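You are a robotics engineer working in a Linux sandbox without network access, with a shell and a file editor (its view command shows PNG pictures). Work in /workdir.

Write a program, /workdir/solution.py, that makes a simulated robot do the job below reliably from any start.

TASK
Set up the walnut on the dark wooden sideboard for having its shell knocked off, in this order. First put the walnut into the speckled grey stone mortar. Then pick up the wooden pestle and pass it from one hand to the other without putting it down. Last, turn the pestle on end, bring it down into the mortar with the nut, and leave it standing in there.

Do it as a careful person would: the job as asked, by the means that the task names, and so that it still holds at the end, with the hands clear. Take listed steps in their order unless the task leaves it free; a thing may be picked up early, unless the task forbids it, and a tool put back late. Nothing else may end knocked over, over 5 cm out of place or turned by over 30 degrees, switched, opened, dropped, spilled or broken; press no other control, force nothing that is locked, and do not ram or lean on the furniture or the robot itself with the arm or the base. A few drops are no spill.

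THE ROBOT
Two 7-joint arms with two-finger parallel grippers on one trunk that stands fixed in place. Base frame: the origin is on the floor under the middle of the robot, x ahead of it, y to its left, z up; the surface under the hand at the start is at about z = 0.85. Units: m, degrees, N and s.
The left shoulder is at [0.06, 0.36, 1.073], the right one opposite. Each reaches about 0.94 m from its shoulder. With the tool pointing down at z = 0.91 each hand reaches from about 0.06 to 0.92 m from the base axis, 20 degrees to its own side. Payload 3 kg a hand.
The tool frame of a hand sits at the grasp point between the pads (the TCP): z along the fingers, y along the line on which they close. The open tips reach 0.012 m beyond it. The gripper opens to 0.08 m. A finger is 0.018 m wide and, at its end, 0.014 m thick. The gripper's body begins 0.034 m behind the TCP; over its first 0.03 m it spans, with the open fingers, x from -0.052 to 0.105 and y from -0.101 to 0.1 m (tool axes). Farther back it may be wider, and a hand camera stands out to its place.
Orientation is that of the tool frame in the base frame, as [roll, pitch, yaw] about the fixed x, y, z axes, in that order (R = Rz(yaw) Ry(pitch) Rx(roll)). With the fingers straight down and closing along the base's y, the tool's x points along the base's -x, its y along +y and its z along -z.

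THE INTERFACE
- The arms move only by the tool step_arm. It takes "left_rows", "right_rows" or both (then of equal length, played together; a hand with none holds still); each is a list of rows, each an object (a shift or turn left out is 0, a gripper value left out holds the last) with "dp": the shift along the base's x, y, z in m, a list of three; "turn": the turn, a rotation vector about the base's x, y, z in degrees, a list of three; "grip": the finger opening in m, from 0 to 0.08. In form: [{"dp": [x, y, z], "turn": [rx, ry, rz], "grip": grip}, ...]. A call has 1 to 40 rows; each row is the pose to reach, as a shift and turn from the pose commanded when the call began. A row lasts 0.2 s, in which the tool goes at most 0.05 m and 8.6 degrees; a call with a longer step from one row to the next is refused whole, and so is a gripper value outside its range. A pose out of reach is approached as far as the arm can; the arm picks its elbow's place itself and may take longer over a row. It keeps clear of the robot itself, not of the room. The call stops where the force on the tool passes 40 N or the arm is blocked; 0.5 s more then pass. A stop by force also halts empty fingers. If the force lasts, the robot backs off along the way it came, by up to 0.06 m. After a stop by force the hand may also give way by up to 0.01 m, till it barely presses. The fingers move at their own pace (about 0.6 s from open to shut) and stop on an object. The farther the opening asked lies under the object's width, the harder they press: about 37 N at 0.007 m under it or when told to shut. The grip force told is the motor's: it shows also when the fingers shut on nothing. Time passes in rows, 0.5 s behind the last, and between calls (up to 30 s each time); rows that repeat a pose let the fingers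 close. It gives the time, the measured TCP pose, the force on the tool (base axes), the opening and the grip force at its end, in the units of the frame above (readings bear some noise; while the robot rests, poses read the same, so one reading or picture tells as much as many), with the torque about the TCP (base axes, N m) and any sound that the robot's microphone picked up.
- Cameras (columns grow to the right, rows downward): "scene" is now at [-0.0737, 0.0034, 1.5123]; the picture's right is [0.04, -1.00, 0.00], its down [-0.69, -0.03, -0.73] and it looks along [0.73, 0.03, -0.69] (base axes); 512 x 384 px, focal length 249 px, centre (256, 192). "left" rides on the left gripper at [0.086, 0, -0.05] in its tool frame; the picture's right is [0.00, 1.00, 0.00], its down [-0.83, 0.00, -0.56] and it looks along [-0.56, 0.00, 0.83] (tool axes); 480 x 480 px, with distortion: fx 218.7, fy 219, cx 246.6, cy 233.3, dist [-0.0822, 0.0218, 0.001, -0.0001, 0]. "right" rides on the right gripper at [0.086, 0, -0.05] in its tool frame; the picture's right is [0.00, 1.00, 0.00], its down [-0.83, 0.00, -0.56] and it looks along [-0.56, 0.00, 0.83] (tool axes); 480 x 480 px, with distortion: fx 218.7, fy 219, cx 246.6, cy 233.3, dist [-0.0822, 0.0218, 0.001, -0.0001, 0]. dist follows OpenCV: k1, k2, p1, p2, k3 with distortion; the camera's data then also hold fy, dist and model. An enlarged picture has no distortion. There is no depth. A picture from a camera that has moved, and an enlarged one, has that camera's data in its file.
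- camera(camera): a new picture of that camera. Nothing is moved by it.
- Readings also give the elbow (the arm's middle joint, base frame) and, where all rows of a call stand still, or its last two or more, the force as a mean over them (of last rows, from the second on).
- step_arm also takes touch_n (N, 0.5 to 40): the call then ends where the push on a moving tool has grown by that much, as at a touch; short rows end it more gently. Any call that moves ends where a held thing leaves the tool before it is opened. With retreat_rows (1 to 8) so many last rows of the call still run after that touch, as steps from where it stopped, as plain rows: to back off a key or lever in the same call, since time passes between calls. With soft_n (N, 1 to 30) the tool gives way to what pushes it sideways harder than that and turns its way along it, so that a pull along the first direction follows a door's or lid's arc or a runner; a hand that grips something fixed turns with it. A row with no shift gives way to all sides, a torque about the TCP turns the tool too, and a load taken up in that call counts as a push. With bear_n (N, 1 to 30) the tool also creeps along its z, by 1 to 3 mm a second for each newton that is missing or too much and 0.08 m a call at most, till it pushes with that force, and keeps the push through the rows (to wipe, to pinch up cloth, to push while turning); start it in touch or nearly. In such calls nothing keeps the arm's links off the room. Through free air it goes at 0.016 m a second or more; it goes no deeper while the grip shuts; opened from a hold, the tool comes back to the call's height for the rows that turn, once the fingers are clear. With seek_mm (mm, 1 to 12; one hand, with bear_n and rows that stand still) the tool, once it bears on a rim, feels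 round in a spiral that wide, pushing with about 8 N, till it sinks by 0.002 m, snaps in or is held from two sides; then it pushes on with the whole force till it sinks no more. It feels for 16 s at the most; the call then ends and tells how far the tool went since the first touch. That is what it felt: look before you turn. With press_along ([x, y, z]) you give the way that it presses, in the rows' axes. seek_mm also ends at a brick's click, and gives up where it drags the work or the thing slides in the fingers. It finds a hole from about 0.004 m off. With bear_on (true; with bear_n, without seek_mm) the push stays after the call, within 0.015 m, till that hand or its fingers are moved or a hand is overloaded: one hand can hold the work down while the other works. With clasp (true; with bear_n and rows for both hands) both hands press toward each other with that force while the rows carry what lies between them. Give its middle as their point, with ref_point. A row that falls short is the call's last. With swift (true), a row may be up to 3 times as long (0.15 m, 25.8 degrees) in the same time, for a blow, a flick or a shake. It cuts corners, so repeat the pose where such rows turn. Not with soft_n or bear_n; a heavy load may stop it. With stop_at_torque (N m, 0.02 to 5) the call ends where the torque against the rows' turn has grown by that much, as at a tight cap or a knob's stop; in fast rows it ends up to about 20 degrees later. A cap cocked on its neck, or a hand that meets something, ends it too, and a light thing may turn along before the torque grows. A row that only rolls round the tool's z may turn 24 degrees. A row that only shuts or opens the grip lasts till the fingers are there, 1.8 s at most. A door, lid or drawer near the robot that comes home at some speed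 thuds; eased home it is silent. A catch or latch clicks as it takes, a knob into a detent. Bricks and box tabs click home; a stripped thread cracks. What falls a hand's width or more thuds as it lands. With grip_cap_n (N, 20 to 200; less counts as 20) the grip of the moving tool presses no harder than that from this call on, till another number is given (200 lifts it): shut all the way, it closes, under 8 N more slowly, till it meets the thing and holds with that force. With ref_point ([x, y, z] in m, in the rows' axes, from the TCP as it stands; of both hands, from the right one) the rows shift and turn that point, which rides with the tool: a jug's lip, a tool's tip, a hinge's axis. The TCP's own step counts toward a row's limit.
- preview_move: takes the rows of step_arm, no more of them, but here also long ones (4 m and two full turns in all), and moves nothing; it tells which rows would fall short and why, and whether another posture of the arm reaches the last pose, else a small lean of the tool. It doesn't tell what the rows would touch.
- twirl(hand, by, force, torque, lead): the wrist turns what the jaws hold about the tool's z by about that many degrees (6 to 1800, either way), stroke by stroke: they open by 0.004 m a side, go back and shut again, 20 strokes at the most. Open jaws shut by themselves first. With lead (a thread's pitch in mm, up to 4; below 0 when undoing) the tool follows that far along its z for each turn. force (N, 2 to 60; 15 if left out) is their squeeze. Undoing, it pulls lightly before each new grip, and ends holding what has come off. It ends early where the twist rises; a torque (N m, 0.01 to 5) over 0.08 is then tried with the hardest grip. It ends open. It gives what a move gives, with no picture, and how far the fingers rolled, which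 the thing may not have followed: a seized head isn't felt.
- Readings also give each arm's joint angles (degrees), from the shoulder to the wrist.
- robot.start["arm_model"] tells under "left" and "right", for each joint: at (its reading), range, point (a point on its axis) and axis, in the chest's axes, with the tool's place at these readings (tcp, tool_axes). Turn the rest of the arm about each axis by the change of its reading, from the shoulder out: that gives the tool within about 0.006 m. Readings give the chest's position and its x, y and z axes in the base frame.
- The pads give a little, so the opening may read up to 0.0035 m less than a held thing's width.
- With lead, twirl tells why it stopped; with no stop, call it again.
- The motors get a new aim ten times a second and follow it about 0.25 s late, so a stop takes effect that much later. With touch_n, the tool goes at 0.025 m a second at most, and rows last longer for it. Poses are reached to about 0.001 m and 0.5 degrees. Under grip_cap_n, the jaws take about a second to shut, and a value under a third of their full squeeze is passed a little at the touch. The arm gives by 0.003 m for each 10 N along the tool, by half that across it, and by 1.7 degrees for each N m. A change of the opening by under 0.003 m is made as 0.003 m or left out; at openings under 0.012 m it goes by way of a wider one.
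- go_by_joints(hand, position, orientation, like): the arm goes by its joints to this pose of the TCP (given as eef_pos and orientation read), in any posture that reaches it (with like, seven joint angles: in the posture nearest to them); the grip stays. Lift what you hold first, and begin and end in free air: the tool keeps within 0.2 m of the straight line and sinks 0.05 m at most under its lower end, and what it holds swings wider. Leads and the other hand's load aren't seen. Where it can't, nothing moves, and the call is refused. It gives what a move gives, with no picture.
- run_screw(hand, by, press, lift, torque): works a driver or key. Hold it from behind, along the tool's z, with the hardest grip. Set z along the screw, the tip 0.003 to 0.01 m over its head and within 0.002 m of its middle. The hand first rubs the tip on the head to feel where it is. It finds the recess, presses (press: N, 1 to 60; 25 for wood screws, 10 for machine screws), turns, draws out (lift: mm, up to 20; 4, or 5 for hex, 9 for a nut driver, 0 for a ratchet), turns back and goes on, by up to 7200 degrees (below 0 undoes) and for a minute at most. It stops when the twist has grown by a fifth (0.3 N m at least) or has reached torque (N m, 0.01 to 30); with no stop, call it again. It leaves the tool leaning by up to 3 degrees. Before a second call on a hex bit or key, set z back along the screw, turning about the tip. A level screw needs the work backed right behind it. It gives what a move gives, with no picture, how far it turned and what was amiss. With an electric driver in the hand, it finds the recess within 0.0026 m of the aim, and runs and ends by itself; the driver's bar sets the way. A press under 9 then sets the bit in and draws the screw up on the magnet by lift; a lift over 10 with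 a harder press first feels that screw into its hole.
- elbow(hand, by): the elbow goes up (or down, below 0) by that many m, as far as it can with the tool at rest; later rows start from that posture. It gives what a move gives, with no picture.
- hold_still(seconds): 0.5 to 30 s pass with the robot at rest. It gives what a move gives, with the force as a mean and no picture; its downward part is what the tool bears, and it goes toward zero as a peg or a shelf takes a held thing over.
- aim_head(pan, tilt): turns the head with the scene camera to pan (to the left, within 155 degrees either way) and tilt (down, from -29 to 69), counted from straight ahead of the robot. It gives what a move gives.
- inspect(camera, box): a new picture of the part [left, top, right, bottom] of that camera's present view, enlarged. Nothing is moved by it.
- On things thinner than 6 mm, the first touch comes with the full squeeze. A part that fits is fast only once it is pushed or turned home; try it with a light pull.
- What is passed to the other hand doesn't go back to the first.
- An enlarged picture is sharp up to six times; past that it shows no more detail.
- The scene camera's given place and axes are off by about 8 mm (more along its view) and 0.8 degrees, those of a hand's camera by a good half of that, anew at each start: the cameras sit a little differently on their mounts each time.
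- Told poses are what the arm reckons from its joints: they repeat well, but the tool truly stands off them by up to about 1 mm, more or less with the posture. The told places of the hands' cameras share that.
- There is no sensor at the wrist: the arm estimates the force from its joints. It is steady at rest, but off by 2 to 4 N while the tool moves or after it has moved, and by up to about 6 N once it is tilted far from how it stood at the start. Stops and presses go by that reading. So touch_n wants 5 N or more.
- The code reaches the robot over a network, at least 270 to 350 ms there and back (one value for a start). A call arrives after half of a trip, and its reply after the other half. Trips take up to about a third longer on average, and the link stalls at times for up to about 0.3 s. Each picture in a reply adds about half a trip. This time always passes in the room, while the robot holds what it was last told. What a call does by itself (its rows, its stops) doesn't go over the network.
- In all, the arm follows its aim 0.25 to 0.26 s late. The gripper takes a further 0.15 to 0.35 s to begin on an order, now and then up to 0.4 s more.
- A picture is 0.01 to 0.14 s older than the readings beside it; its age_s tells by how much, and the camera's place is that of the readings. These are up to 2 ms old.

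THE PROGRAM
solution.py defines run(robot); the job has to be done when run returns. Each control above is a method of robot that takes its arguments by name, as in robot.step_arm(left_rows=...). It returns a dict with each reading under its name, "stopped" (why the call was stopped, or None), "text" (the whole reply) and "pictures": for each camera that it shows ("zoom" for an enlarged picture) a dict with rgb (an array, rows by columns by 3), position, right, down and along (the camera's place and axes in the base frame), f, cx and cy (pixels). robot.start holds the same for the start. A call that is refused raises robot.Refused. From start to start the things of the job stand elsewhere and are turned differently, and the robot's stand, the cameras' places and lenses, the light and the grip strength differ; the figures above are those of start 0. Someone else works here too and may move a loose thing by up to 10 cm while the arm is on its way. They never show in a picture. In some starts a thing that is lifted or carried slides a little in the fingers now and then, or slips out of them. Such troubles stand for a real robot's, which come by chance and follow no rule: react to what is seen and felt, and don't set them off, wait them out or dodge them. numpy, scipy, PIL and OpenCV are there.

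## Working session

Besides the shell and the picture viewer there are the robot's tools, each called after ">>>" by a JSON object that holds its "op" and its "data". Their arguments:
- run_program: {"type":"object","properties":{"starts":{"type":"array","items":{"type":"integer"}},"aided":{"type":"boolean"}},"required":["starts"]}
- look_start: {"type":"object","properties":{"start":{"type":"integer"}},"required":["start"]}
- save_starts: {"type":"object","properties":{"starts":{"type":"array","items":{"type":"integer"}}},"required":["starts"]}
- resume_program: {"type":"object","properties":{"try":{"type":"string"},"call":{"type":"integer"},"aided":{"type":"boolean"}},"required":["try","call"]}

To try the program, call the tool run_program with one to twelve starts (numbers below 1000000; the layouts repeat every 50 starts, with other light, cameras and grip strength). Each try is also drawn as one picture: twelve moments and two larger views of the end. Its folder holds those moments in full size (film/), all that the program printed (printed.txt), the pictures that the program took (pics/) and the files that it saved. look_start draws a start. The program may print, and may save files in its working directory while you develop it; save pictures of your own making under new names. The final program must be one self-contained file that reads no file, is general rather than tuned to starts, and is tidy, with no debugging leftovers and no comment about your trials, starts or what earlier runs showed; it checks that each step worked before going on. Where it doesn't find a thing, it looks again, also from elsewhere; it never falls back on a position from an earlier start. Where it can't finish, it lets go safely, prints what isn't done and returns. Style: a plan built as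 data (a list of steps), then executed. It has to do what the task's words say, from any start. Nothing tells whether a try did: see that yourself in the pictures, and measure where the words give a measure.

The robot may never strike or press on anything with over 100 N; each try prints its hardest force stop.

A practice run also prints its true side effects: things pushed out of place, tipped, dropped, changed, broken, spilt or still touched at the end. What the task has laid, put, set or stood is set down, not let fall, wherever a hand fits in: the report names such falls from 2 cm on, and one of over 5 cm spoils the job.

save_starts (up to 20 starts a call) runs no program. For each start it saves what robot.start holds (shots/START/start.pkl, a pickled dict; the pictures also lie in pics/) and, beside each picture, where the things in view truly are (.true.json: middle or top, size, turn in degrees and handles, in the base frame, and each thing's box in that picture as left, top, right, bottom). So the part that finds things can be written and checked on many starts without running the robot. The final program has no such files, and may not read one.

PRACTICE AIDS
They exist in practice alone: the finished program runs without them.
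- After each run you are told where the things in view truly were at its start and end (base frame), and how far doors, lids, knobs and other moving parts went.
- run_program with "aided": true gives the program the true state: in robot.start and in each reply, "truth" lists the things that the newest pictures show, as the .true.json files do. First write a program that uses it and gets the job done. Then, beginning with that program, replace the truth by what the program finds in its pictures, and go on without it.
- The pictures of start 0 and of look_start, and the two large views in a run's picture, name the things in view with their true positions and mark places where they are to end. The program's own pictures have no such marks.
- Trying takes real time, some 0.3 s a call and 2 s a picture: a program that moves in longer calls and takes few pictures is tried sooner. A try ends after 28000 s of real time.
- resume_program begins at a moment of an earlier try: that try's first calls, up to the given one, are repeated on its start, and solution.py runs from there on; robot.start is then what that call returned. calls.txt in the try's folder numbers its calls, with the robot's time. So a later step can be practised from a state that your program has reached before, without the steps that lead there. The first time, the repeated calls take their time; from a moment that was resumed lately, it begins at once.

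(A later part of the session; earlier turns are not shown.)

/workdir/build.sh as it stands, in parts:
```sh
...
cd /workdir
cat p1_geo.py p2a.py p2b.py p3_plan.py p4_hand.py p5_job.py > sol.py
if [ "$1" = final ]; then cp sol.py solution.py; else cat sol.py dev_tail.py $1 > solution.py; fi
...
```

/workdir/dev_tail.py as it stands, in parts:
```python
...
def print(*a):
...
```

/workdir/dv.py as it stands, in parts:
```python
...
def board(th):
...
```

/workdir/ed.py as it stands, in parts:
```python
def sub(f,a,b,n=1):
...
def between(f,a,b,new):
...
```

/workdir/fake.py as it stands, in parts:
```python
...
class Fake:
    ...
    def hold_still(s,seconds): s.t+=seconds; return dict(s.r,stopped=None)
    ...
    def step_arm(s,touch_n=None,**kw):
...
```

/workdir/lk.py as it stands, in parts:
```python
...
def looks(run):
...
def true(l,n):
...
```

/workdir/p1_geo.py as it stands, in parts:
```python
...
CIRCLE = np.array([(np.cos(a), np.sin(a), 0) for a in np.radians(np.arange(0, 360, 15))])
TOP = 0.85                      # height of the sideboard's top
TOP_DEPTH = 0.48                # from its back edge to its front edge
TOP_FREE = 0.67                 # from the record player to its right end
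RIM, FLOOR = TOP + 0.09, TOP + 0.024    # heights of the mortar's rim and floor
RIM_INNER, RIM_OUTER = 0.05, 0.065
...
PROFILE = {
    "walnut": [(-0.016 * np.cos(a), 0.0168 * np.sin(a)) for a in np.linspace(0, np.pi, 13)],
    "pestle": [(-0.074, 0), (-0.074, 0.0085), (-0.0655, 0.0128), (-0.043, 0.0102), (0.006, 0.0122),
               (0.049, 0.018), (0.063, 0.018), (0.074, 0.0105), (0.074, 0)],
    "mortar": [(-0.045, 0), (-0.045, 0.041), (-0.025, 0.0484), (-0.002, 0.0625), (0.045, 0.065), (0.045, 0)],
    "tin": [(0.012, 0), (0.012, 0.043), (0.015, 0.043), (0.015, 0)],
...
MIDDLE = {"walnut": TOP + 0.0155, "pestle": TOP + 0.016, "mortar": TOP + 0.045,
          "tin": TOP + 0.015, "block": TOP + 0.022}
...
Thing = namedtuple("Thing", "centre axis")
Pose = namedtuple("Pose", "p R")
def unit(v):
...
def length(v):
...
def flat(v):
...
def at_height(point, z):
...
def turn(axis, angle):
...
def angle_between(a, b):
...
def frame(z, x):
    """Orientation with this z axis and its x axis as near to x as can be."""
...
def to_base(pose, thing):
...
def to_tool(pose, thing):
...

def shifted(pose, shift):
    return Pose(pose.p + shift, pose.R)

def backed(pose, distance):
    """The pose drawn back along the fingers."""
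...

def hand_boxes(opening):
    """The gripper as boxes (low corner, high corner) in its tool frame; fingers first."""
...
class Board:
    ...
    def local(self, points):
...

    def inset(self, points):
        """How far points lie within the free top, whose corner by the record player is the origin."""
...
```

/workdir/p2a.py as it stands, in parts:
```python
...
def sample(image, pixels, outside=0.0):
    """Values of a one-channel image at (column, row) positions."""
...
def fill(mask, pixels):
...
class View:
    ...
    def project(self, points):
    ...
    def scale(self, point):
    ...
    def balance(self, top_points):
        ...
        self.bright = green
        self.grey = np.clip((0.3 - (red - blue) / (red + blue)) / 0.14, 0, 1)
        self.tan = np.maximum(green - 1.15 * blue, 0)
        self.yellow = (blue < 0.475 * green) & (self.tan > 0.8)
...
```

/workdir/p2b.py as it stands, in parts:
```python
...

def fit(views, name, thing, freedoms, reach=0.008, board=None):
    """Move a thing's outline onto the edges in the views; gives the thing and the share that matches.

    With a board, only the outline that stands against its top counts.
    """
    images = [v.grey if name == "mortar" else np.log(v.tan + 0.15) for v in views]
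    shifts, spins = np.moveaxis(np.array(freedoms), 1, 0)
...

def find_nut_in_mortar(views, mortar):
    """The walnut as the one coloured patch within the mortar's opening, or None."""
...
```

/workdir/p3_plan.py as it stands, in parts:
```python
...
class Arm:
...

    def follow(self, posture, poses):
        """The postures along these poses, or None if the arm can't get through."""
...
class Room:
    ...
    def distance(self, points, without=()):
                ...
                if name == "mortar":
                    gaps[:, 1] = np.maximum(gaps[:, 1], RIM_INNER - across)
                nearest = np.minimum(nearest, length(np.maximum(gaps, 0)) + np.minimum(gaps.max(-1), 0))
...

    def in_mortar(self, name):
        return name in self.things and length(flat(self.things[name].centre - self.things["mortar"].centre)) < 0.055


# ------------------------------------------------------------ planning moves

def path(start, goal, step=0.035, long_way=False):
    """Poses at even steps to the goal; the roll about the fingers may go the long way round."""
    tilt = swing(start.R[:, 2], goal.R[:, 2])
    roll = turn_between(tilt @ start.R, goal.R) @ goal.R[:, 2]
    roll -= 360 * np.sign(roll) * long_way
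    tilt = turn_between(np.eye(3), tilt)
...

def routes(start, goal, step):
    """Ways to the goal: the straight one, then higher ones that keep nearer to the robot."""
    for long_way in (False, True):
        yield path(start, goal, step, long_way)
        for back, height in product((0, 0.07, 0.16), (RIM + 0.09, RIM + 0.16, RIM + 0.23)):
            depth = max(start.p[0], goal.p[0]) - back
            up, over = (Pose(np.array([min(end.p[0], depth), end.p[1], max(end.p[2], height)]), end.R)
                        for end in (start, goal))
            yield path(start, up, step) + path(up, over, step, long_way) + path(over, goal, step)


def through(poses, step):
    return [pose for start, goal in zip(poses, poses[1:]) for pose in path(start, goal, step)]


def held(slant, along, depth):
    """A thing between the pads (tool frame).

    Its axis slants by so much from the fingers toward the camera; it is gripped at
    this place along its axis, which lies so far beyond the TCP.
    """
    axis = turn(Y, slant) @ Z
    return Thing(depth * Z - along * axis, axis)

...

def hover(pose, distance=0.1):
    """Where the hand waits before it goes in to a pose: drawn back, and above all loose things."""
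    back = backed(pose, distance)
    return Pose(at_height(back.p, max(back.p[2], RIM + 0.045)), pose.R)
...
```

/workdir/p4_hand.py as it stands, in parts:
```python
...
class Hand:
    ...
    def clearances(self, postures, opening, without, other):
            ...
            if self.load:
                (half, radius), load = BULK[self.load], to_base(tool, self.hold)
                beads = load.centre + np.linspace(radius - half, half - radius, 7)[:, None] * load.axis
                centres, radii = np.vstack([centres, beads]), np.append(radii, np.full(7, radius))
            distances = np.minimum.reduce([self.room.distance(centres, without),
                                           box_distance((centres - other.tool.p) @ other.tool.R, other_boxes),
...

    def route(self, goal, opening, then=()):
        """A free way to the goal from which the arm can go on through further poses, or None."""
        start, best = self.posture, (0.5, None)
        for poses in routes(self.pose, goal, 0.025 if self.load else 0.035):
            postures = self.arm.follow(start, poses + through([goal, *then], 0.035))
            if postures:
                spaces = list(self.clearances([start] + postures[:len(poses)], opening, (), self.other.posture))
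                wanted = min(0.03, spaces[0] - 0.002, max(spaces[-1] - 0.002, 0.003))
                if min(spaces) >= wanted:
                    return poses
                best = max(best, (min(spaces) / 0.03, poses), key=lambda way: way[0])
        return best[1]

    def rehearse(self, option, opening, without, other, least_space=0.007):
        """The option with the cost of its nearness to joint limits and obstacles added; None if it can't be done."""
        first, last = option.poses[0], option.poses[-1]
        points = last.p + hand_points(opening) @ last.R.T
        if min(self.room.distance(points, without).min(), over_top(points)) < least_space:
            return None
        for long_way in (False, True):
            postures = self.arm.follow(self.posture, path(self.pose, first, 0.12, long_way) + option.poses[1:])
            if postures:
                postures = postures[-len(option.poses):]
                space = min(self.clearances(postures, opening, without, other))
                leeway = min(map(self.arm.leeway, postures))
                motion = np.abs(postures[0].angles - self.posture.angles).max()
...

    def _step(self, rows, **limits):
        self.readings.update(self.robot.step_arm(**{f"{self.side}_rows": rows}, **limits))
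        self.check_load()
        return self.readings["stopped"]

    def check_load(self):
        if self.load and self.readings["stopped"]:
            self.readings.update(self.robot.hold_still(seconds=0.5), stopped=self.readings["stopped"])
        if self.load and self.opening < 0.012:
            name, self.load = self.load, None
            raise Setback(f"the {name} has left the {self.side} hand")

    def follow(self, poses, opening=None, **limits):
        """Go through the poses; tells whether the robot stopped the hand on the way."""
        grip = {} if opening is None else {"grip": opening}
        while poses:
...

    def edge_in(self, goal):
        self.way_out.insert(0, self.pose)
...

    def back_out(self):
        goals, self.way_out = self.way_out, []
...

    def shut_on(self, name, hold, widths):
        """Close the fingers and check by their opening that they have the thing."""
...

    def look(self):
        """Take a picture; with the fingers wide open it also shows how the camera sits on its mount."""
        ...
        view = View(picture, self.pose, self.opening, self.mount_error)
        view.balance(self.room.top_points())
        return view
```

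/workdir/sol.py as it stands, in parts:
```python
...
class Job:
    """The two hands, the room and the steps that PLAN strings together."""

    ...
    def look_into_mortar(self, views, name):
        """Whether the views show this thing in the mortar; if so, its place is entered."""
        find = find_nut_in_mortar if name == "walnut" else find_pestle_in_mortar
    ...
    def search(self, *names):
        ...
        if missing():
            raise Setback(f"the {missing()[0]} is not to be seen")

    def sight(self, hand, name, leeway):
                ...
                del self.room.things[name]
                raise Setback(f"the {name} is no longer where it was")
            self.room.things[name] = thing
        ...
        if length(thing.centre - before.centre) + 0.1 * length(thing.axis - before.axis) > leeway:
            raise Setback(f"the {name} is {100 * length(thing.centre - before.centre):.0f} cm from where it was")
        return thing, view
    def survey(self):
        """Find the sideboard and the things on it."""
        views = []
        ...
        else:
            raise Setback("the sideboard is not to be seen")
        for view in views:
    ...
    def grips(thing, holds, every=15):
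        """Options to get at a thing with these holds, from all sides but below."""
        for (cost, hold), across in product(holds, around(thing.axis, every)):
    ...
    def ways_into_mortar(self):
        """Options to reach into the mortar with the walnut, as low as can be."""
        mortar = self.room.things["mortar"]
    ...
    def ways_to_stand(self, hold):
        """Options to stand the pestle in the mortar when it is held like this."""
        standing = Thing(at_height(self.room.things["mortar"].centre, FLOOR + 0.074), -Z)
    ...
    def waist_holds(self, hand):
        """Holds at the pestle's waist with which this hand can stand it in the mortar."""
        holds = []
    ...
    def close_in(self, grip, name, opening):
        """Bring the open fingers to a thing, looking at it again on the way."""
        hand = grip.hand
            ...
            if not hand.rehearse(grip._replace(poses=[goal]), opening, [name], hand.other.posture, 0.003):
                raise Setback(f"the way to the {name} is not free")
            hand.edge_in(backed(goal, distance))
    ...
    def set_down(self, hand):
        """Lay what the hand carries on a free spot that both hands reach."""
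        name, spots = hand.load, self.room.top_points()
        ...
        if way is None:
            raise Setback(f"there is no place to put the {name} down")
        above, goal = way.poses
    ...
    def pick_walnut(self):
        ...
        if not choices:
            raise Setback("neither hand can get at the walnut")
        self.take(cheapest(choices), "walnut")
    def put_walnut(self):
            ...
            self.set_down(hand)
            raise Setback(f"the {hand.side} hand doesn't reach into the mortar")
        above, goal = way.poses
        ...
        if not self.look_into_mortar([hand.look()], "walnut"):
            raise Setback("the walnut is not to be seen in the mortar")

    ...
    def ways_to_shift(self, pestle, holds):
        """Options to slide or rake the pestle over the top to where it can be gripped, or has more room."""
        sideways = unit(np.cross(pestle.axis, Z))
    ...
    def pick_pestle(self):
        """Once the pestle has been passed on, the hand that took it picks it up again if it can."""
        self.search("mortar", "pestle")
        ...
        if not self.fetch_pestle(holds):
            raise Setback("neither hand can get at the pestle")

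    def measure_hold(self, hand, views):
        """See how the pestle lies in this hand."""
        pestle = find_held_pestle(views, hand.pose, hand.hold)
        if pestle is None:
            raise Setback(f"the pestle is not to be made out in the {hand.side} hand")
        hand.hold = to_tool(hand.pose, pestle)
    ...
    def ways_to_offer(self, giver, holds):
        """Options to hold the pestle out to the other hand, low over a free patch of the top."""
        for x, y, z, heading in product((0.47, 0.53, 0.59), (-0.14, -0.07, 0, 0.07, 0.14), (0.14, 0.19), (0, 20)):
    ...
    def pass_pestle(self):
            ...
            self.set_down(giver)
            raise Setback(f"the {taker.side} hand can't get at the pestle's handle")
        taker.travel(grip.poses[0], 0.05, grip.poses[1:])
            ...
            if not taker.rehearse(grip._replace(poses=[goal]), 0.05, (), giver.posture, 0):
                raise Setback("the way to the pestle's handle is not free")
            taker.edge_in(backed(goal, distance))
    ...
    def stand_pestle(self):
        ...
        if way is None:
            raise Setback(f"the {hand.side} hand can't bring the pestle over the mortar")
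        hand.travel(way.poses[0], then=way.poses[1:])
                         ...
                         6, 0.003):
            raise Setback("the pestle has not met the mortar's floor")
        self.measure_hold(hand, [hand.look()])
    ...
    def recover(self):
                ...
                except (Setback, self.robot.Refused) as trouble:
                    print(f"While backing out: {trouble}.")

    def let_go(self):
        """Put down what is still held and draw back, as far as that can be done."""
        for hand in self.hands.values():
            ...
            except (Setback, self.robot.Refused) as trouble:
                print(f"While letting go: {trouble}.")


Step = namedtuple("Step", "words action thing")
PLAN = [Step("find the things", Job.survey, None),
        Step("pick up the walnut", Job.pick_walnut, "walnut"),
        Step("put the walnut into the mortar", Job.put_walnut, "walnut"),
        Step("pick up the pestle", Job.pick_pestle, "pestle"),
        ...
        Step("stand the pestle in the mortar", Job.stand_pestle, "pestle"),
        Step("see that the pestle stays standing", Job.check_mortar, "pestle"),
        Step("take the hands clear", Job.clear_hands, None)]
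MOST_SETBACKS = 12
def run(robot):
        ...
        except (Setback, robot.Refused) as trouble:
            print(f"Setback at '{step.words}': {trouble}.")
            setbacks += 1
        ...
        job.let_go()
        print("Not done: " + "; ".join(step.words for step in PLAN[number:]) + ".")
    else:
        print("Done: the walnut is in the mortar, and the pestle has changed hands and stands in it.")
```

View /workdir/v/a.png

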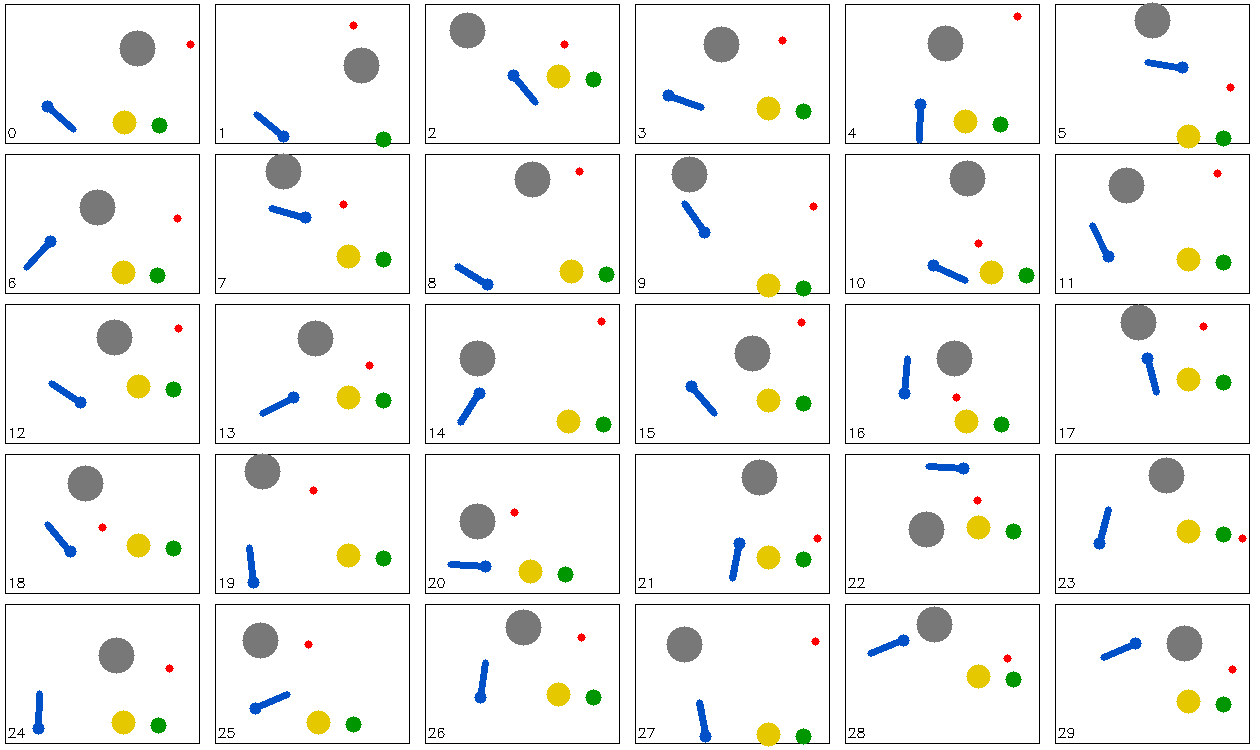

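```bash
cd /workdir && python3 - <<'E'
from ed import *
# ---- geometry
sub('p1_geo.py','def hand_boxes(opening):','''def radius_at(name, along):
    """A thing's radius at this place along its axis."""
    return np.interp(along, *np.transpose(PROFILE[name][1:-1]))


def beads(thing, half, count=7):
    """Points along a thing's axis."""
    return thing.centre + np.linspace(-half, half, count)[:, None] * thing.axis


def hand_boxes(opening):''')
between('p1_geo.py','    def inset(self, points):',None,'''    def inset(self, points, wall=0):
        """How far points lie within the free top, whose corner by the record player is the origin."""
        x, y, _ = np.moveaxis(self.local(points), -1, 0)
        return np.minimum.reduce([wall - x, x + TOP_DEPTH, -y, y + TOP_FREE])


''')
# ---- vision
between('p2b.py','def find_nut_in_mortar(',None,'''def coloured_in_mortar(view, mortar):
    """Mask of what is not grey within the mortar's opening."""
    opening = np.zeros(view.shape, np.uint8)
    fill(opening, view.project(at_height(mortar.centre, RIM) + 0.048 * CIRCLE))
    return (cv2.blur(view.grey, (3, 3)) < 0.3) & (opening > view.covered)


def find_nut_in_mortar(views, mortar):
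    """The walnut as a coloured disc on the mortar's floor, or None."""
    view, steps = views[-1], np.arange(-0.028, 0.029, 0.002)
    places = np.array([at_height(mortar.centre, FLOOR) + (x, y, 0.0155)
                       for x, y in product(steps, steps) if np.hypot(x, y) < 0.028])
    disc = np.concatenate([r * CIRCLE for r in (0.005, 0.01, 0.014)]) @ frame(places[0] - view.position, X).T
    score = sample(coloured_in_mortar(view, mortar).astype(float), view.project(places[:, None] + disc)).mean(1)
    if score.max() < 0.4:
        return None
    guess = Thing(places[score > score.max() - 0.02].mean(0), Z)
    nut, quality = fit([view], "walnut", guess, resting("walnut"), 0.005, images=[-view.pale])
    return nut if quality > 0.4 else None


def find_pestle_in_mortar(views, mortar):
    """The pestle with its head on the mortar's floor, upright or leaning on the rim; or None."""
    floor = at_height(mortar.centre, FLOOR)
    masks = [coloured_in_mortar(view, mortar) | (view.tan > 0.3) for view in views]

    def match(thing):
        inner = [silhouette(view, "pestle", thing) for view in views]
        outer = [cv2.dilate(shape, np.ones((9, 9), np.uint8)) > shape for shape in inner]
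        return sum(2 * mask[shape > 0].sum() - int(shape.sum()) - mask[fringe].sum()
                   for mask, shape, fringe in zip(masks, inner, outer))
    guesses = []
    for way, (aside, lean) in product(CIRCLE, ((0.007, 0), (0.017, 0), (0.018, 19), (0.005, 28), (-0.015, 40))):
        up = turn(np.cross(Z, way), lean) @ Z
        guesses.append(Thing(floor + aside * way + 0.075 * up, -up))
    fits = [fit(views, "pestle", guess, slides(X, Y) + turns(X, Y)) for guess in sorted(guesses, key=match)[-4:]]
    return better((None, 0.4), *fits)[0]


def find_held_pestle(views, pose, hold):
    """The pestle in a hand, where it may have slid along the pads or swung between them; or None.

    One view doesn't tell how deep it lies between the fingers.
    """
    fits = []
    for angle in (0, -8, 8, -18, 18, -30, 30):
        guess = to_base(Pose(pose.p, pose.R @ turn(Y, angle)), hold)
        ways = pose.R.T if len(views) > 1 else (guess.axis, pose.R[:, 1])
        pivots = [(np.cross(spin, guess.centre - pose.p), spin)
                  for _, spin in turns(pose.R[:, 1], np.cross(pose.R[:, 1], guess.axis))]
        pestle, quality = fit(views, "pestle", guess, slides(*ways) + pivots)
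        if length(np.cross(pestle.centre - pose.p, pestle.axis)) < 0.016:
            fits.append((pestle, quality - abs(angle) / 500))
    return better((None, 0.3), *fits)[0]


''')
sub('p2b.py','def fit(views, name, thing, freedoms, reach=0.008, board=None):','def fit(views, name, thing, freedoms, reach=0.008, board=None, images=None):')
sub('p2b.py','images = [v.grey if name','images = images or [v.grey if name')
sub('p2b.py',"    With a board, only the outline that stands against its top counts.\n","    With a board, only the outline that stands against its top counts. The thing is\n    brighter than what surrounds it in the images.\n")
sub('p2a.py','''        self.grey = np.clip((0.3 - (red - blue) / (red + blue)) / 0.14, 0, 1)
''','''        self.pale = (0.3 - (red - blue) / (red + blue)) / 0.14
        self.grey = np.clip(self.pale, 0, 1)
''')
# ---- room, routes
sub('p3_plan.py','gaps[:, 1] = np.maximum(gaps[:, 1], RIM_INNER - across)','gaps[:, 1] = np.maximum(across - radius_at(name, along), RIM_INNER - across)')
between('p3_plan.py','    def in_mortar(self, name):','# ------------------------------------------------------------ planning','''    def in_mortar(self, name):
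        if name == "mortar" or not {name, "mortar"} <= set(self.things):
            return False
        return length(flat(self.things[name].centre - self.things["mortar"].centre)) < RIM_INNER

    def lean(self):
        """How far from upright the pestle is; 90 if it isn't in the mortar."""
        return angle_between(self.things["pestle"].axis, -Z) if self.in_mortar("pestle") else 90


''')
between('p3_plan.py','def routes(','def through(','''def routes(start, goal, step):
    """Ways to the goal: the straight one, then ever higher ones, then those that keep nearer to the robot.

    A way that is lower than the goal climbs to it only near its end.
    """
    for long_way in (False, True):
        if start.p[2] > TOP + 0.04:
            yield path(start, goal, step, long_way)
        for back, height in product((0, 0.06, 0.15), TOP + np.array([0.045, 0.085, 0.135, 0.19, 0.25, 0.32])):
            depth, level = max(start.p[0], goal.p[0]) - back, max(start.p[2], height)
            up, over = (Pose(np.array([min(end.p[0], depth), end.p[1], max(end.p[2], height)]), end.R)
                        for end in (start, goal))
            if height > min(start.p[2], goal.p[2]) - 0.02:
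                across = [Pose(at_height(p, min(p[2], level)), R) for p, R in path(up, over, step, long_way)]
                climbs = [over.p[2] - 0.6 * max(length(flat(goal.p - pose.p)) - 0.11, 0) for pose in [up] + across]
                across = [Pose(at_height(p, max(p[2], z)), R) for (p, R), z in zip([up] + across, climbs)]
                yield path(start, across[0], 0.6 * step) + across[1:] + path(over, goal, step)


''')
sub('p3_plan.py','''def hover(pose, distance=0.1):
    """Where the hand waits before it goes in to a pose: drawn back, and above all loose things."""
    back = backed(pose, distance)''','''def hover(pose):
    """Where the hand waits before it goes in to a pose: drawn back, and above all loose things."""
    back = backed(pose, 0.1 if pose.p[2] < TOP + 0.05 else 0.07)''')
sub('p3_plan.py','''def held(slant, along, depth):''','''def held(slant, along, depth, aside=0):''')
sub('p3_plan.py','''    this place along its axis, which lies so far beyond the TCP.
''','''    this place along its axis, which lies so far beyond the TCP and, till the fingers
    shut, so far aside.
''')
sub('p3_plan.py','return Thing(depth * Z - along * axis, axis)','return Thing(depth * Z + aside * Y - along * axis, axis)')
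# ---- hand
sub('p4_hand.py','''                (half, radius), load = BULK[self.load], to_base(tool, self.hold)
                beads = load.centre + np.linspace(radius - half, half - radius, 7)[:, None] * load.axis
                centres, radii = np.vstack([centres, beads]), np.append(radii, np.full(7, radius))
''','''                half, radius = BULK[self.load]
                load = beads(to_base(tool, self.hold), half - radius)
                centres, radii = np.vstack([centres, load]), np.append(radii, np.full(len(load), radius))
                points = np.vstack([points, load - 0.006 * Z])
''')
between('p4_hand.py','    def route(self','    def rehearse(','''    def route(self, goal, opening, then=()):
        """A free way to the goal from which the arm can go on through further poses, or None.

        A load is carried low and over the top, so that it comes to no harm if it slips.
        """
        start, best = self.posture, (None, -np.inf)
        for poses in routes(self.pose, goal, 0.035):
            postures = self.arm.follow(start, poses + through([goal, *then], 0.035))
            if not postures:
                continue
            postures = [start] + postures[:len(poses)]
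            places = np.array([posture.tool.p for posture in postures])
            spaces = np.array(list(self.clearances(postures, opening, (), self.other.posture)))
            near_ends = [spaces[end] - 0.003 + 0.1 * length(flat(places - places[end])) for end in (0, -1)]
            spare = (spaces - np.minimum(np.minimum(*near_ends), 0.018 if self.load else 0.03)).min()
            if self.load:
                insets = self.room.board.inset(places, wall=1)
                spare = min(spare, 0.2 * (insets.min() + 0.005 - min(0.1, insets[0], insets[-1])))
            if spare >= 0:
                return poses
            if spaces.min() >= min(0.01, spaces[0] - 0.003, max(spaces[-1] - 0.003, 0.003)):
                best = better(best, (poses, spare))
        return best[0]

''')
sub('p4_hand.py','least_space=0.007):','least_space=0.006):')
between('p4_hand.py','    def _step(self','    def follow(','''    def _step(self, rows, **limits):
        self.readings.update(self.robot.step_arm(**{f"{self.side}_rows": rows}, **limits))
        self.check_load()
        self.other.check_load()
        return self.readings["stopped"]

    def squeezes(self):
        return self.readings[f"{self.side}_gripper_force"] > 6

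    def check_load(self):
        if self.load and not self.squeezes():
            name, self.load = self.load, None
            raise Setback(f"the {name} has left the {self.side} hand")

''')
between('p4_hand.py','    def shut_on(self','    def look(','''    def shut_on(self, name, hold):
        """Close the fingers to well under the thing's width, and check that they have it."""
        before, width = self.opening, 2 * radius_at(name, -hold.centre @ hold.axis)
        self._step([{"grip": width - 0.007}])
        if abs(self.opening - width) > 0.0055 or not self.squeezes():
            width = self.opening
            self.open(min(before, 0.08))
            raise Setback(f"the {self.side} fingers shut to {1000 * width:.0f} mm, which is not the {name}")
        self.load, self.hold = name, Thing(hold.centre * [1, 0, 1], hold.axis)
        self.room.things.pop(name, None)

''')
E
cat > p5_job.py <<'E'
# -------------------------------------------------------------------- the job

# Places to look from; the first two go together and show the whole sideboard.
LOOKOUTS = [("left", facing((0.44, 0.22, TOP + 0.35), -8, 8)),
            ("right", facing((0.44, -0.16, TOP + 0.35), 20, 8)),
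            ("right", facing((0.64, -0.16, TOP + 0.33), 0, 28)),
            ("left", facing((0.64, 0.12, TOP + 0.33), 0, 28)),
            ("left", facing((0.6, 0.22, TOP + 0.27), -75, 12)),
            ("right", facing((0.6, -0.22, TOP + 0.27), 75, 12)),
            ("right", facing((0.42, 0.0, TOP + 0.27), 10, 0))]
IN_MORTAR = {"walnut": find_nut_in_mortar, "pestle": find_pestle_in_mortar}
HEAD, WAIST = 0.05, -0.044      # where along the pestle the giving and the taking hand grip it

# Ways to hold things, each with a cost: the less, the better.
WALNUT_HOLDS = [(abs(lean) / 40 + 60 * abs(aside), held(180 + lean, 0, depth, aside))
                for (lean, depth), aside in product(((0, 0.001), (10, 0.001), (-10, 0.001), (20, 0.002), (-20, 0.002),
                                                     (30, 0.003), (-30, 0.002), (-42, 0.002), (35, 0.007)),
                                                    (0, 0.012, -0.012))]
HEAD_HOLDS = [(cost, held(slant, HEAD, -0.001)) for cost, slant in
              ((0, 90), (0.3, 102), (0.5, 78), (1, 113), (1.3, 66), (1.5, -112), (2, -122))]
SLIDE_HOLDS = [(abs(abs(slant) - 90) / 30, held(slant, along, 0.004))
               for along, slant in product((HEAD, 0.01, WAIST), (90, -90, 113, -113, 67, -67, 55, -125))]
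RAKE_HOLDS = [(3, Thing(np.array([side * gap, -end * along, 0.001]), end * Y))
              for (along, gap), side, end in product(((-0.018, 0.0245), (0.025, 0.03)), (1, -1), (1, -1))]
OPENING = {"walnut": 0.07, "pestle": 0.056}


class Job:
    """The two hands, the room and the steps that PLAN strings together."""

    def __init__(self, robot):
        self.robot, self.room, self.readings = robot, Room(), dict(robot.start)
        self.hands = {side: Hand(robot, self.readings, self.room, side) for side in ("left", "right")}
        self.hands["left"].other, self.hands["right"].other = self.hands["right"], self.hands["left"]
        self.sharpness = {}     # how well each thing was seen
        self.taker = None       # the hand that the pestle is passed to
        self.passed = False     # whether it has held the pestle on its own
        self.most_lean = 25     # a pestle that leans more than this is stood anew

    def holder(self, name):
        return next((hand for hand in self.hands.values() if hand.load == name), None)

    def wait(self, seconds):
        self.readings.update(self.robot.hold_still(seconds=seconds))

    # Looking

    def note(self, view):
        """Enter what a view shows into the room, unless it was seen better before; gives the names."""
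        things = self.room.things
        names = [name for name in PROFILE if not self.holder(name) and not self.room.in_mortar(name)]
        seen = set()
        for name, (thing, quality) in find_things(view, self.room.board, names).items():
            sharpness = view.scale(thing.centre) * quality ** 4
            moved = apart(thing, things[name]) if name in things else np.inf
            if sharpness > 0.7 * self.sharpness.get(name, 0) or name not in things or (moved > 0.02 and quality > 0.7):
                things[name], self.sharpness[name] = thing, sharpness
            if things[name] is thing or moved <= 0.02:
                seen.add(name)
        return seen

    def look_into_mortar(self, views, name):
        """Whether the views show this thing in the mortar; if so, its place is entered."""
        thing = IN_MORTAR[name](views, self.room.things["mortar"])
        if thing:
            self.room.things[name] = thing
        return thing is not None

    def peer(self, hands):
        """A view down into the mortar with one of these hands, or None."""
        mortar = at_height(self.room.things["mortar"].centre, TOP + 0.24)
        ways = [Option(abs(heading) / 90 + lean / 10, None, None, [facing(mortar - lean / 500 * X, heading, lean)])
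                for heading, lean in product(range(-60, 61, 20), (0, 10, 20))]
        way = cheapest(hand.choose(ways, 0.08) for hand in hands)
        if way is None:
            return None
        way.hand.other.park()
        way.hand.travel(way.poses[0], 0.08)
        view = way.hand.look()
        self.note(view)
        return view

    def search(self, *names):
        """Look from one place after another, and into the mortar, till all these things are found."""
        def missing():
            return [name for name in names if name not in self.room.things]
        for number, (side, pose) in enumerate(LOOKOUTS):
            hand = self.hands[side]
            if missing() and not hand.other.load:
                hand.other.park()
                if hand.route(pose, 0.08):
                    hand.travel(pose, None if hand.load else 0.08)
                    self.note(hand.look())
            if number % 4 == 1 and missing() and "mortar" in self.room.things:
                view = self.peer(self.hands.values())
                for name in missing() if view else ():
                    self.look_into_mortar([view], name)
        if missing():
            raise Setback(f"the {missing()[0]} is not to be seen")

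    def sight(self, view, name, leeway):
        """Find a thing again in a new view, and check that it is still about where it was."""
        before = self.room.things[name]
        seen = name in self.note(view)
        if self.room.in_mortar(name):
            seen = self.look_into_mortar([view], name)
        else:
            thing, quality = fit([view], name, self.room.things[name], resting(name), 0.01, self.room.board)
            if quality > 0.5:
                self.room.things[name], seen = thing, True
        if not seen:
            del self.room.things[name]
            raise Setback(f"the {name} is no longer where it was")
        thing = self.room.things[name]
        if apart(thing, before) > leeway:
            raise Setback(f"the {name} is {100 * length(thing.centre - before.centre):.0f} cm from where it was")
        return thing

    def survey(self):
        """Find the sideboard and the things on it."""
        views = []
        inner_first = sorted(LOOKOUTS[:2], key=lambda lookout: abs(self.hands[lookout[0]].pose.p[1]))
        for side, pose in inner_first + LOOKOUTS[:1:-1]:
            if len(views) >= 2:
                self.hands[side].other.park()
            self.hands[side].travel(pose, 0.08)
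            views.append(self.hands[side].look())
            self.room.board = find_board(views) if len(views) >= 2 else None
            if self.room.board:
                break
        else:
            raise Setback("the sideboard is not to be seen")
        for view in views:
            self.note(view)
        self.search("mortar", "walnut", "pestle")

    # Ways to grip and to put down

    @staticmethod
    def grips(thing, holds, every=15):
        """Options to get at a thing with these holds, from all sides but below."""
        for (cost, hold), across in product(holds, around(thing.axis, every)):
            pose = pose_for(hold, thing, across)
            if pose.R[2, 2] < -0.3:
                yield Option(cost + 3 * abs(pose.R[2, 1]), hold, across, [hover(pose), pose])

    def ways_into_mortar(self):
        """Options to reach into the mortar with the walnut, as low as can be."""
        mortar = self.room.things["mortar"]
        for lean, heading in product((0, -6, 6, -12, 12, -18, 18), range(0, 360, 15)):
            pose = reach_into(mortar, facing(mortar.centre, heading, lean).R, 0.04)
            yield Option(abs(lean) / 6, None, None, [backed(pose, RIM + 0.043 - pose.p[2]), pose])

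    def ways_to_stand(self, hold):
        """Options to stand the pestle in the mortar when it is held like this."""
        standing = Thing(at_height(self.room.things["mortar"].centre, FLOOR + 0.074), -Z)
        for across in around(Z, 10):
            pose = pose_for(hold, standing, across)
            ahead = unit(flat(pose.R[:, 2]))
            if ahead[0] > 0:
                yield Option(1 - ahead[0], hold, across,
                             [shifted(pose, rise * Z + advance * ahead)
                              for rise, advance in ((0.095, -0.04), (0.085, 0.025), (0, 0.02), (0, -0.02))])

    def waist_holds(self, hand):
        """Holds at the pestle's waist with which this hand can stand it in the mortar."""
        holds = []
        for cost, slant, depth in ((0, 35, 0.002), (0.6, 48, 0.002), (2, 62, 0.003), (4, 74, 0.002)):
            way = hand.choose(self.ways_to_stand(held(-slant, WAIST, depth)), 0.05, ("pestle", "walnut"))
            if way:
                holds.append((cost + way.cost, way.hold))
        return holds

    def close_in(self, grip, name):
        """Bring the open fingers to a thing, looking at it again on the way."""
        hand = grip.hand
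        hand.other.park()
        hand.travel(grip.poses[0], OPENING[name], grip.poses[1:])
        for distance, leeway in ((0.045, 0.025), (0, 0.01)):
            goal = pose_for(grip.hold, self.sight(hand.look(), name, leeway), grip.across)
            if not hand.rehearse(grip._replace(poses=[goal]), OPENING[name], [name], hand.other.posture, 0.002):
                raise Setback(f"the way to the {name} is not free")
            hand.edge_in(backed(goal, distance))

    def take(self, grip, name):
        """Grip a thing; from a narrow place, draw it out the way that the hand came."""
        hand = grip.hand
        self.close_in(grip, name)
        thing, inside = self.room.things[name], self.room.in_mortar(name)
        hand.shut_on(name, grip.hold)
        if inside:
            hand.way_out = [shifted(hand.pose, 0.04 * Z - 0.07 * thing.axis)]
        elif min(hand.clearances([hand.posture], hand.opening, (), hand.other.posture)) > 0.015:
            hand.way_out = []
        hand.back_out()

    def set_down(self, hand):
        """Lay what the hand carries on a free spot that both hands reach."""
        name, spots = hand.load, self.room.top_points()
        space = np.minimum(self.room.distance(spots + 0.015 * Z), self.room.board.inset(spots))
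        merit = np.minimum(space, BULK[name][0] + 0.06) - 0.1 * length(flat(spots) - 0.55 * X)
        spot = at_height(spots[np.argmax(merit)], MIDDLE[name] + 0.003)
        # A hold that leaves no room under the hand lays the pestle's head down and keeps its handle a little up.
        lying = [(0, Thing(spot, Z))] if name == "walnut" else [
            (20 * dip, Thing(spot + 0.06 * dip * Z, unit(axis - dip * Z)))
            for axis, dip in product(around(Z, 30), (0, 0.15, 0.3))]
        ways = [way for cost, thing in lying for way in self.grips(thing, [(cost, hand.hold)], 30)]
        way = hand.choose(ways, OPENING[name], other=hand.other.posture, routed=True)
        if way is None:
            raise Setback(f"there is no place to put the {name} down")
        above, goal = way.poses
        hand.travel(above, then=[goal])
        hand.way_out = [above]
        hand.feel([goal, shifted(goal, -0.004 * Z)], 6)
        self.room.things[name] = to_base(hand.pose, hand.hold)
        hand.open(OPENING[name])
        hand.back_out()

    # The walnut

    def grip_walnut(self):
        self.search("mortar", "walnut")
        if self.room.in_mortar("walnut"):
            return
        grips, choices = list(self.grips(self.room.things["walnut"], WALNUT_HOLDS, 6)), []
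        for hand in self.hands.values():
            grip = hand.choose(grips, OPENING["walnut"], ["walnut"])
            onward = hand.choose(self.ways_into_mortar(), 0.04, ["mortar"])
            if grip:
                choices.append(grip._replace(cost=grip.cost + (onward.cost if onward else 8)))
        if not choices:
            del self.room.things["walnut"]
            raise Setback("neither hand can get at the walnut")
        self.take(cheapest(choices), "walnut")

    def put_walnut(self):
        hand = self.holder("walnut")
        if hand is None:
            return
        self.search("mortar")
        hand.other.park()
        way = hand.choose(self.ways_into_mortar(), 0.04, ["mortar"], routed=True)
        if way is None:
            self.set_down(hand)
            raise Setback(f"the {hand.side} hand doesn't reach into the mortar")
        above, goal = way.poses
        hand.travel(above, then=[goal])
        mortar = self.sight(hand.past_load(hand.look()), "mortar", 0.015)
        goal = reach_into(mortar, goal.R, 0.04)
        hand.edge_in(backed(goal, 0.045), goal)
        hand.open(hand.opening + 0.007)
        self.wait(0.5)
        hand.back_out()
        if not self.look_into_mortar([self.peer([hand]) or hand.look()], "walnut"):
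            raise Setback("the walnut is not to be seen in the mortar")

    # The pestle

    def best_grip(self, pestle, holds):
        return cheapest(hand.choose(self.grips(pestle, holds[hand]), OPENING["pestle"], ["pestle"]) for hand in holds)

    def ways_to_shift(self, pestle, holds):
        """Options to slide or rake the pestle over the top to where it can be gripped, or has more room."""
        sideways = unit(np.cross(pestle.axis, Z))
        slid, raked = list(self.grips(pestle, SLIDE_HOLDS, 180)), list(self.grips(pestle, RAKE_HOLDS, 5))
        for bearing, distance, angle in product(range(0, 360, 45), (0.035, 0.08), (0, -50, 50)):
            shift, twist = distance * turn(Z, bearing) @ sideways, turn(Z, angle)
            target = Thing(pestle.centre + shift, twist @ pestle.axis)
            ends = beads(pestle, 0.06), beads(target, 0.06)
            spaces = [self.room.distance(points, ["pestle"]).min() for points in np.linspace(*ends, 5)]
            if min(spaces) < min(spaces[0], 0.035) or self.room.board.inset(ends[1]).min() < 0.035:
                continue
            grip = self.best_grip(target, holds)
            cost = (grip.cost if grip else 40 - 100 * spaces[-1]) + 5 * distance + abs(angle) / 100
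            pushing = [way for way in raked if angle == 0 and way.poses[1].R[2, 2] < -0.75
                       and angle_between(flat(way.across * way.hold.centre[0]), shift) < 20]
            for way in slid + pushing:
                end = pose_for(way.hold, target, twist @ way.across)
                yield way._replace(cost=cost + way.cost, poses=way.poses + path(way.poses[1], end, 0.1))

    def shift_pestle(self, way):
        hand = way.hand
        self.close_in(way, "pestle")
        try:
            if abs(way.hold.axis[1]) < 0.7:
                hand.shut_on("pestle", way.hold)
            hand.feel(way.poses[-1:], 12)
        finally:
            hand.open(OPENING["pestle"])
            hand.way_out = [hover(hand.pose)]
            self.room.things["pestle"] = to_base(hand.pose, way.hold)
        hand.back_out()
        self.sight(hand.look(), "pestle", np.inf)

    def fetch_pestle(self, holds):
        """Grip the pestle with one of these hands and holds, if need be after moving it into the open."""
        for shifts_left in (3, 2, 1, 0):
            pestle = self.room.things["pestle"]
            grip, shift = self.best_grip(pestle, holds), None
            if shifts_left and not grip and not self.room.in_mortar("pestle"):
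                ways = list(self.ways_to_shift(pestle, holds))
                shift = cheapest(hand.choose(ways, OPENING["pestle"], ["pestle"]) for hand in holds)
            if not shift:
                break
            self.shift_pestle(shift)
        if grip:
            self.take(grip, "pestle")
        return grip is not None

    def grip_pestle(self):
        """Once the pestle has been passed on, the hand that took it picks it up again if it can."""
        self.search("mortar", "pestle")
        if self.passed:
            if self.room.lean() < self.most_lean or self.fetch_pestle({self.taker: self.waist_holds(self.taker)}):
                return
            if self.room.in_mortar("pestle"):
                return
        holds = {}
        for hand in [self.taker.other] if self.taker else self.hands.values():
            onward = min((cost for cost, _ in self.waist_holds(hand.other)), default=np.inf)
            holds[hand] = [(cost + onward, hold) for cost, hold in HEAD_HOLDS]
        if not self.fetch_pestle(holds):
            del self.room.things["pestle"]
            raise Setback("neither hand can get at the pestle")

    def measure_hold(self, hand, views):
        """See how the pestle lies in this hand."""
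        pestle = find_held_pestle(views, hand.pose, hand.hold)
        if pestle is None:
            raise Setback(f"the pestle is not to be made out in the {hand.side} hand")
        hand.hold = to_tool(hand.pose, pestle)
        return pestle

    def ways_to_offer(self, giver, holds):
        """Options to hold the pestle out to the other hand, low over a free patch of the top."""
        for x, y, heading in product((0.47, 0.53, 0.59), (-0.14, -0.07, 0, 0.07, 0.14), (0, 20)):
            axis = turn(Z, -heading * giver.outward) @ Y * giver.outward
            below = beads(Thing(np.array([x, y, MIDDLE["pestle"]]), axis), 0.06)
            space = min(self.room.distance(below).min(), self.room.board.inset(below).min())
            for height in (0.1, 0.14, 0.19):
                pestle = Thing(np.array([x, y, TOP + height]), axis)
                ways = self.grips(pestle, [(3 * penalty(space, 0.12) + 10 * height, giver.hold)], 180)
                way = giver.choose([way._replace(poses=way.poses[1:]) for way in ways], OPENING["pestle"])
                grip = way and giver.other.choose(self.grips(pestle, holds), 0.05, other=way.posture)
                if grip:
                    yield way._replace(cost=way.cost + grip.cost)

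    def pass_pestle(self):
        giver = self.holder("pestle")
        if giver in (None, self.taker):
            return
        self.search("mortar")
        taker = giver.other
        taker.park()
        holds = self.waist_holds(taker)
        offer = giver.choose(self.ways_to_offer(giver, holds), OPENING["pestle"], routed=True)
        if offer:
            giver.travel(offer.poses[0])
        grips = self.grips(to_base(giver.pose, giver.hold), holds)
        grip = offer and taker.choose(grips, 0.05, other=giver.posture, routed=True)
        if grip is None:
            giver.missed.append(giver.pose)
            self.set_down(giver)
            raise Setback(f"the {taker.side} hand can't get at the pestle's handle")
        taker.travel(grip.poses[0], 0.05, grip.poses[1:])
        goal = pose_for(grip.hold, self.measure_hold(giver, [giver.look(), taker.look()]), grip.across)
        if not taker.rehearse(grip._replace(poses=[goal]), 0.05, (), giver.posture, 0):
            raise Setback("the way to the pestle's handle is not free")
        taker.edge_in(backed(goal, 0.05), goal)
        taker.shut_on("pestle", grip.hold)
        self.taker, taker.way_out = taker, []
        giver.way_out = [shifted(backed(giver.pose, 0.05), 0.04 * giver.pose.R @ giver.hold.axis)]
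        giver.open(OPENING["pestle"])
        giver.back_out()
        self.passed = True

    def stand_pestle(self):
        hand = self.holder("pestle")
        if hand is None:
            return
        hand.other.park()
        self.search("mortar")
        way = hand.choose(self.ways_to_stand(hand.hold), 0.05, ("mortar", "walnut"), routed=True)
        if way is None:
            self.set_down(hand)
            raise Setback(f"the {hand.side} hand can't bring the pestle over the mortar")
        hand.travel(way.poses[0], then=way.poses[1:])
        view = hand.look()
        self.measure_hold(hand, [view])
        mortar = self.sight(hand.past_load(view), "mortar", 0.025)
        self.look_into_mortar([view], "walnut")
        away = unit(flat(mortar.centre - self.room.things["walnut"].centre))

        def upright(foot, height):
            return pose_for(hand.hold, Thing(at_height(foot, FLOOR + height + 0.074), -Z), way.across)
        # The head goes down by the wall opposite the nut and follows the bowl inward, easing the nut aside.
        descent = [upright(mortar.centre + aside * away, height) for aside, height in
                   ((0.022, 0.08), (0.026, 0.03), (0.023, 0.012), (0.017, 0.002), (0.017, -0.012))]
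        hand.way_out = [shifted(descent[0], 0.015 * Z)]
        touched = hand.feel(descent, 6, 0.004)
        pestle = self.measure_hold(hand, [hand.look()])
        foot = pestle.centre + 0.074 * pestle.axis
        if not touched or foot[2] > FLOOR + 0.008:
            raise Setback("the pestle has not met the mortar's floor")
        if angle_between(pestle.axis, -Z) > 2:
            hand.feel([upright(foot, foot[2] - FLOOR + 0.0005)])
        self.room.things["pestle"] = to_base(hand.pose, hand.hold)
        hand.way_out = [backed(hand.pose, 0.09)]
        hand.open(hand.opening + 0.005)
        self.wait(1)
        hand.open(0.05)
        hand.back_out()

    def check_pestle(self):
        """A pestle that leans far is stood anew; each time, a little more lean is let pass."""
        self.wait(1.5)
        views = [view for view in (self.taker.look(), self.peer([self.taker])) if view]
        if not self.look_into_mortar(views, "pestle"):
            del self.room.things["pestle"]
            raise Setback("the pestle is not to be seen in the mortar")
        if self.room.lean() > self.most_lean + 4:
            self.most_lean += 4
            raise Setback(f"the pestle leans by {self.room.lean():.0f} degrees")

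    def clear_hands(self):
        for hand in self.hands.values():
            hand.park()

    def recover(self):
        """Bring both hands back into free air, and give what has fallen time to come to rest."""
        self.wait(0.5)
        for hand in self.hands.values():
            for action in (hand.check_load, hand.back_out):
                try:
                    action()
                except (Setback, self.robot.Refused) as trouble:
                    print(f"While backing out: {trouble}.")

    def let_go(self):
        """Put down what is still held and draw back, as far as that can be done."""
        for hand in sorted(self.hands.values(), key=lambda hand: bool(hand.load)):
            try:
                if hand.load:
                    self.set_down(hand)
                hand.park()
            except (Setback, self.robot.Refused) as trouble:
                print(f"While letting go: {trouble}.")


Step = namedtuple("Step", "words action thing")
PLAN = [Step("find the things", Job.survey, None),
        Step("grip the walnut", Job.grip_walnut, "walnut"),
        Step("put the walnut into the mortar", Job.put_walnut, "walnut"),
        Step("grip the pestle", Job.grip_pestle, "pestle"),
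        Step("lift the pestle and pass it to the other hand", Job.pass_pestle, "pestle"),
        Step("stand the pestle in the mortar", Job.stand_pestle, "pestle"),
        Step("see that the pestle stays standing", Job.check_pestle, "pestle"),
        Step("take the hands clear", Job.clear_hands, None)]
MOST_SETBACKS = 20


def run(robot):
    job, number, setbacks = Job(robot), 0, 0
    while number < len(PLAN) and setbacks <= MOST_SETBACKS:
        step = PLAN[number]
        try:
            step.action(job)
            number += 1
        except (Setback, robot.Refused) as trouble:
            print(f"Setback at '{step.words}': {trouble}.")
            setbacks += 1
            job.recover()
            if step.thing:
                # Go on from gripping the thing, or from the step after that if it is still held.
                number = [other.thing for other in PLAN].index(step.thing) + bool(job.holder(step.thing))
    if number < len(PLAN):
        job.let_go()
        print("Not done: " + "; ".join(step.words for step in PLAN[number:]) + ".")
    else:
        print("Done: the walnut is in the mortar, and the pestle has changed hands and stands in it.")
E
python3 - <<'E'
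from ed import *
sub('p1_geo.py','def shifted(pose, shift):','''def apart(first, second):
    """How far a thing's ends have gone, at most."""
    return length(first.centre - second.centre) + 0.07 * length(first.axis - second.axis)


def shifted(pose, shift):''')
between('p4_hand.py','    def edge_in(','    def back_out(','''    def edge_in(self, *goals):
        self.way_out.insert(0, self.pose)
        if self.feel(goals):
            self.missed.append(goals[-1])
            raise Setback(f"the {self.side} hand touched something on its way in")

''')
sub('p4_hand.py','''        view.balance(self.room.top_points())
        return view
''','''        view.balance(self.room.top_points())
        return view

    def past_load(self, view):
        """The view with what this hand carries masked out."""
        shape = silhouette(view, self.load, to_base(self.pose, self.hold))
        view.covered = cv2.dilate(shape, np.ones((7, 7), np.uint8))
        return view
''')
E
./build.sh
cat > t_held.py <<'E'
from lk import *
import sys,time
for d in sorted(glob.glob(f'/workdir/runs/{sys.argv[1]}/looks.pkl')):
    L=looks(d.split('/')[-2]); last=None
    for i,l in enumerate(L):
        if l['load']!='pestle' or 'pestle' not in l['truth']: continue
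        if last is not None and length(l['pose'][0]-last)<.004 and not (i+1<len(L) and L[i+1]['n']==l['n']+1): continue
        last=l['pose'][0]; pose=Pose(*l['pose']); h=Thing(*l['hold']); V=[view(l)]
        if i+1<len(L) and L[i+1]['n']==l['n']+1: V.append(view(L[i+1]))
        head=h.centre@h.axis<0
        if head and len(V)==1: continue
        sl=np.degrees(np.arctan2(h.axis[0],h.axis[2])); h=held(min((90,102,78,113,66,-112,-122,-35,-48,-62,-74),key=lambda a:abs(a-sl)),HEAD if head else WAIST,.001 if head else .002)
        t0=time.time(); r=find_held_pestle(V,pose,h); T=l['truth']['pestle']
        print(l['tag'],len(V),r and ((r.centre-T['centre'])*1000,round(np.degrees(np.arcsin(-r.axis[2])).item(),1),T['tilt']),f'{time.time()-t0:.1f}s',end=' ')
        if not head:
            V[0].covered=cv2.dilate(silhouette(V[0],'pestle',r or to_base(pose,h)),np.ones((7,7),np.uint8)); n=find_nut_in_mortar(V,true(l,'mortar')); print('nut',n and (n.centre-true(l,'walnut').centre)*1000,end='')
        print()
E
python3 t_held.py '010*'
```

```text
1449 sol.py
010s2:044_r 2 (array([ 1.8, -3.5,  0.3]), 0.6, 2) 0.2s 
010s2:048_r 2 (array([ 0.6, -1.9,  0.5]), 2.3, 2) 0.2s 
010s2:060_l 1 (array([0.9, 0.9, 2.5]), 89.6, 89) 0.1s nut [-2.2  0.1 -0.5]
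010s2:072_l 1 (array([1.4, 1.1, 3.5]), 89.6, 89) 0.1s nut [-2.1 -0.3 -0.5]
010s4:050_r 2 (array([-0.6, -2.7,  1.1]), 11.2, 11) 0.2s 
010s4:053_r 2 (array([-0.6, -1.5,  0. ]), 11.2, 11) 0.2s 
010s4:064_l 1 (array([ 0. , -0.3,  0.5]), 89.4, 90) 0.1s nut [-0.5 -0.5  0.5]
010s4:149_l 1 (array([-8.8, -3.4,  6.4]), 82.3, 90) 0.1s nut None
010s4:152_l 1 (array([-0.7, -0.7, 10.6]), 88.4, 90) 0.1s nut [-0.  -0.5  0.5]
010s5:043_r 2 (array([-0. , -1.7, -1.1]), 0.8, 2) 0.2s 
010s5:047_r 2 (array([-0. , -1.7, -0.3]), 0.7, 2) 0.2s 
010s5:058_l 1 (array([-0.5,  5.5,  5.9]), 85.8, 91) 0.1s nut None
010s6:065_r 2 (array([ 0.8, -2. ,  0.9]), -10.2, 9) 0.2s 
010s6:073_r 2 (array([ 0.5, -0.4, -0.5]), 1.8, 2) 0.2s 
010s6:076_r 2 (array([-0.4,  0.9, -0.8]), 2.5, 2) 0.2s 
010s6:087_l 1 (array([ 2.3, -0.1,  3. ]), 89.4, 89) 0.1s nut [2.4 0.4 0.5]
010s6:089_l 1 (array([1.6, 0.1, 1.7]), 89.3, 89) 0.1s nut None
010s6:093_l 1 (array([1.2, 0. , 1.7]), 88.4, 88) 0.1s nut None
```

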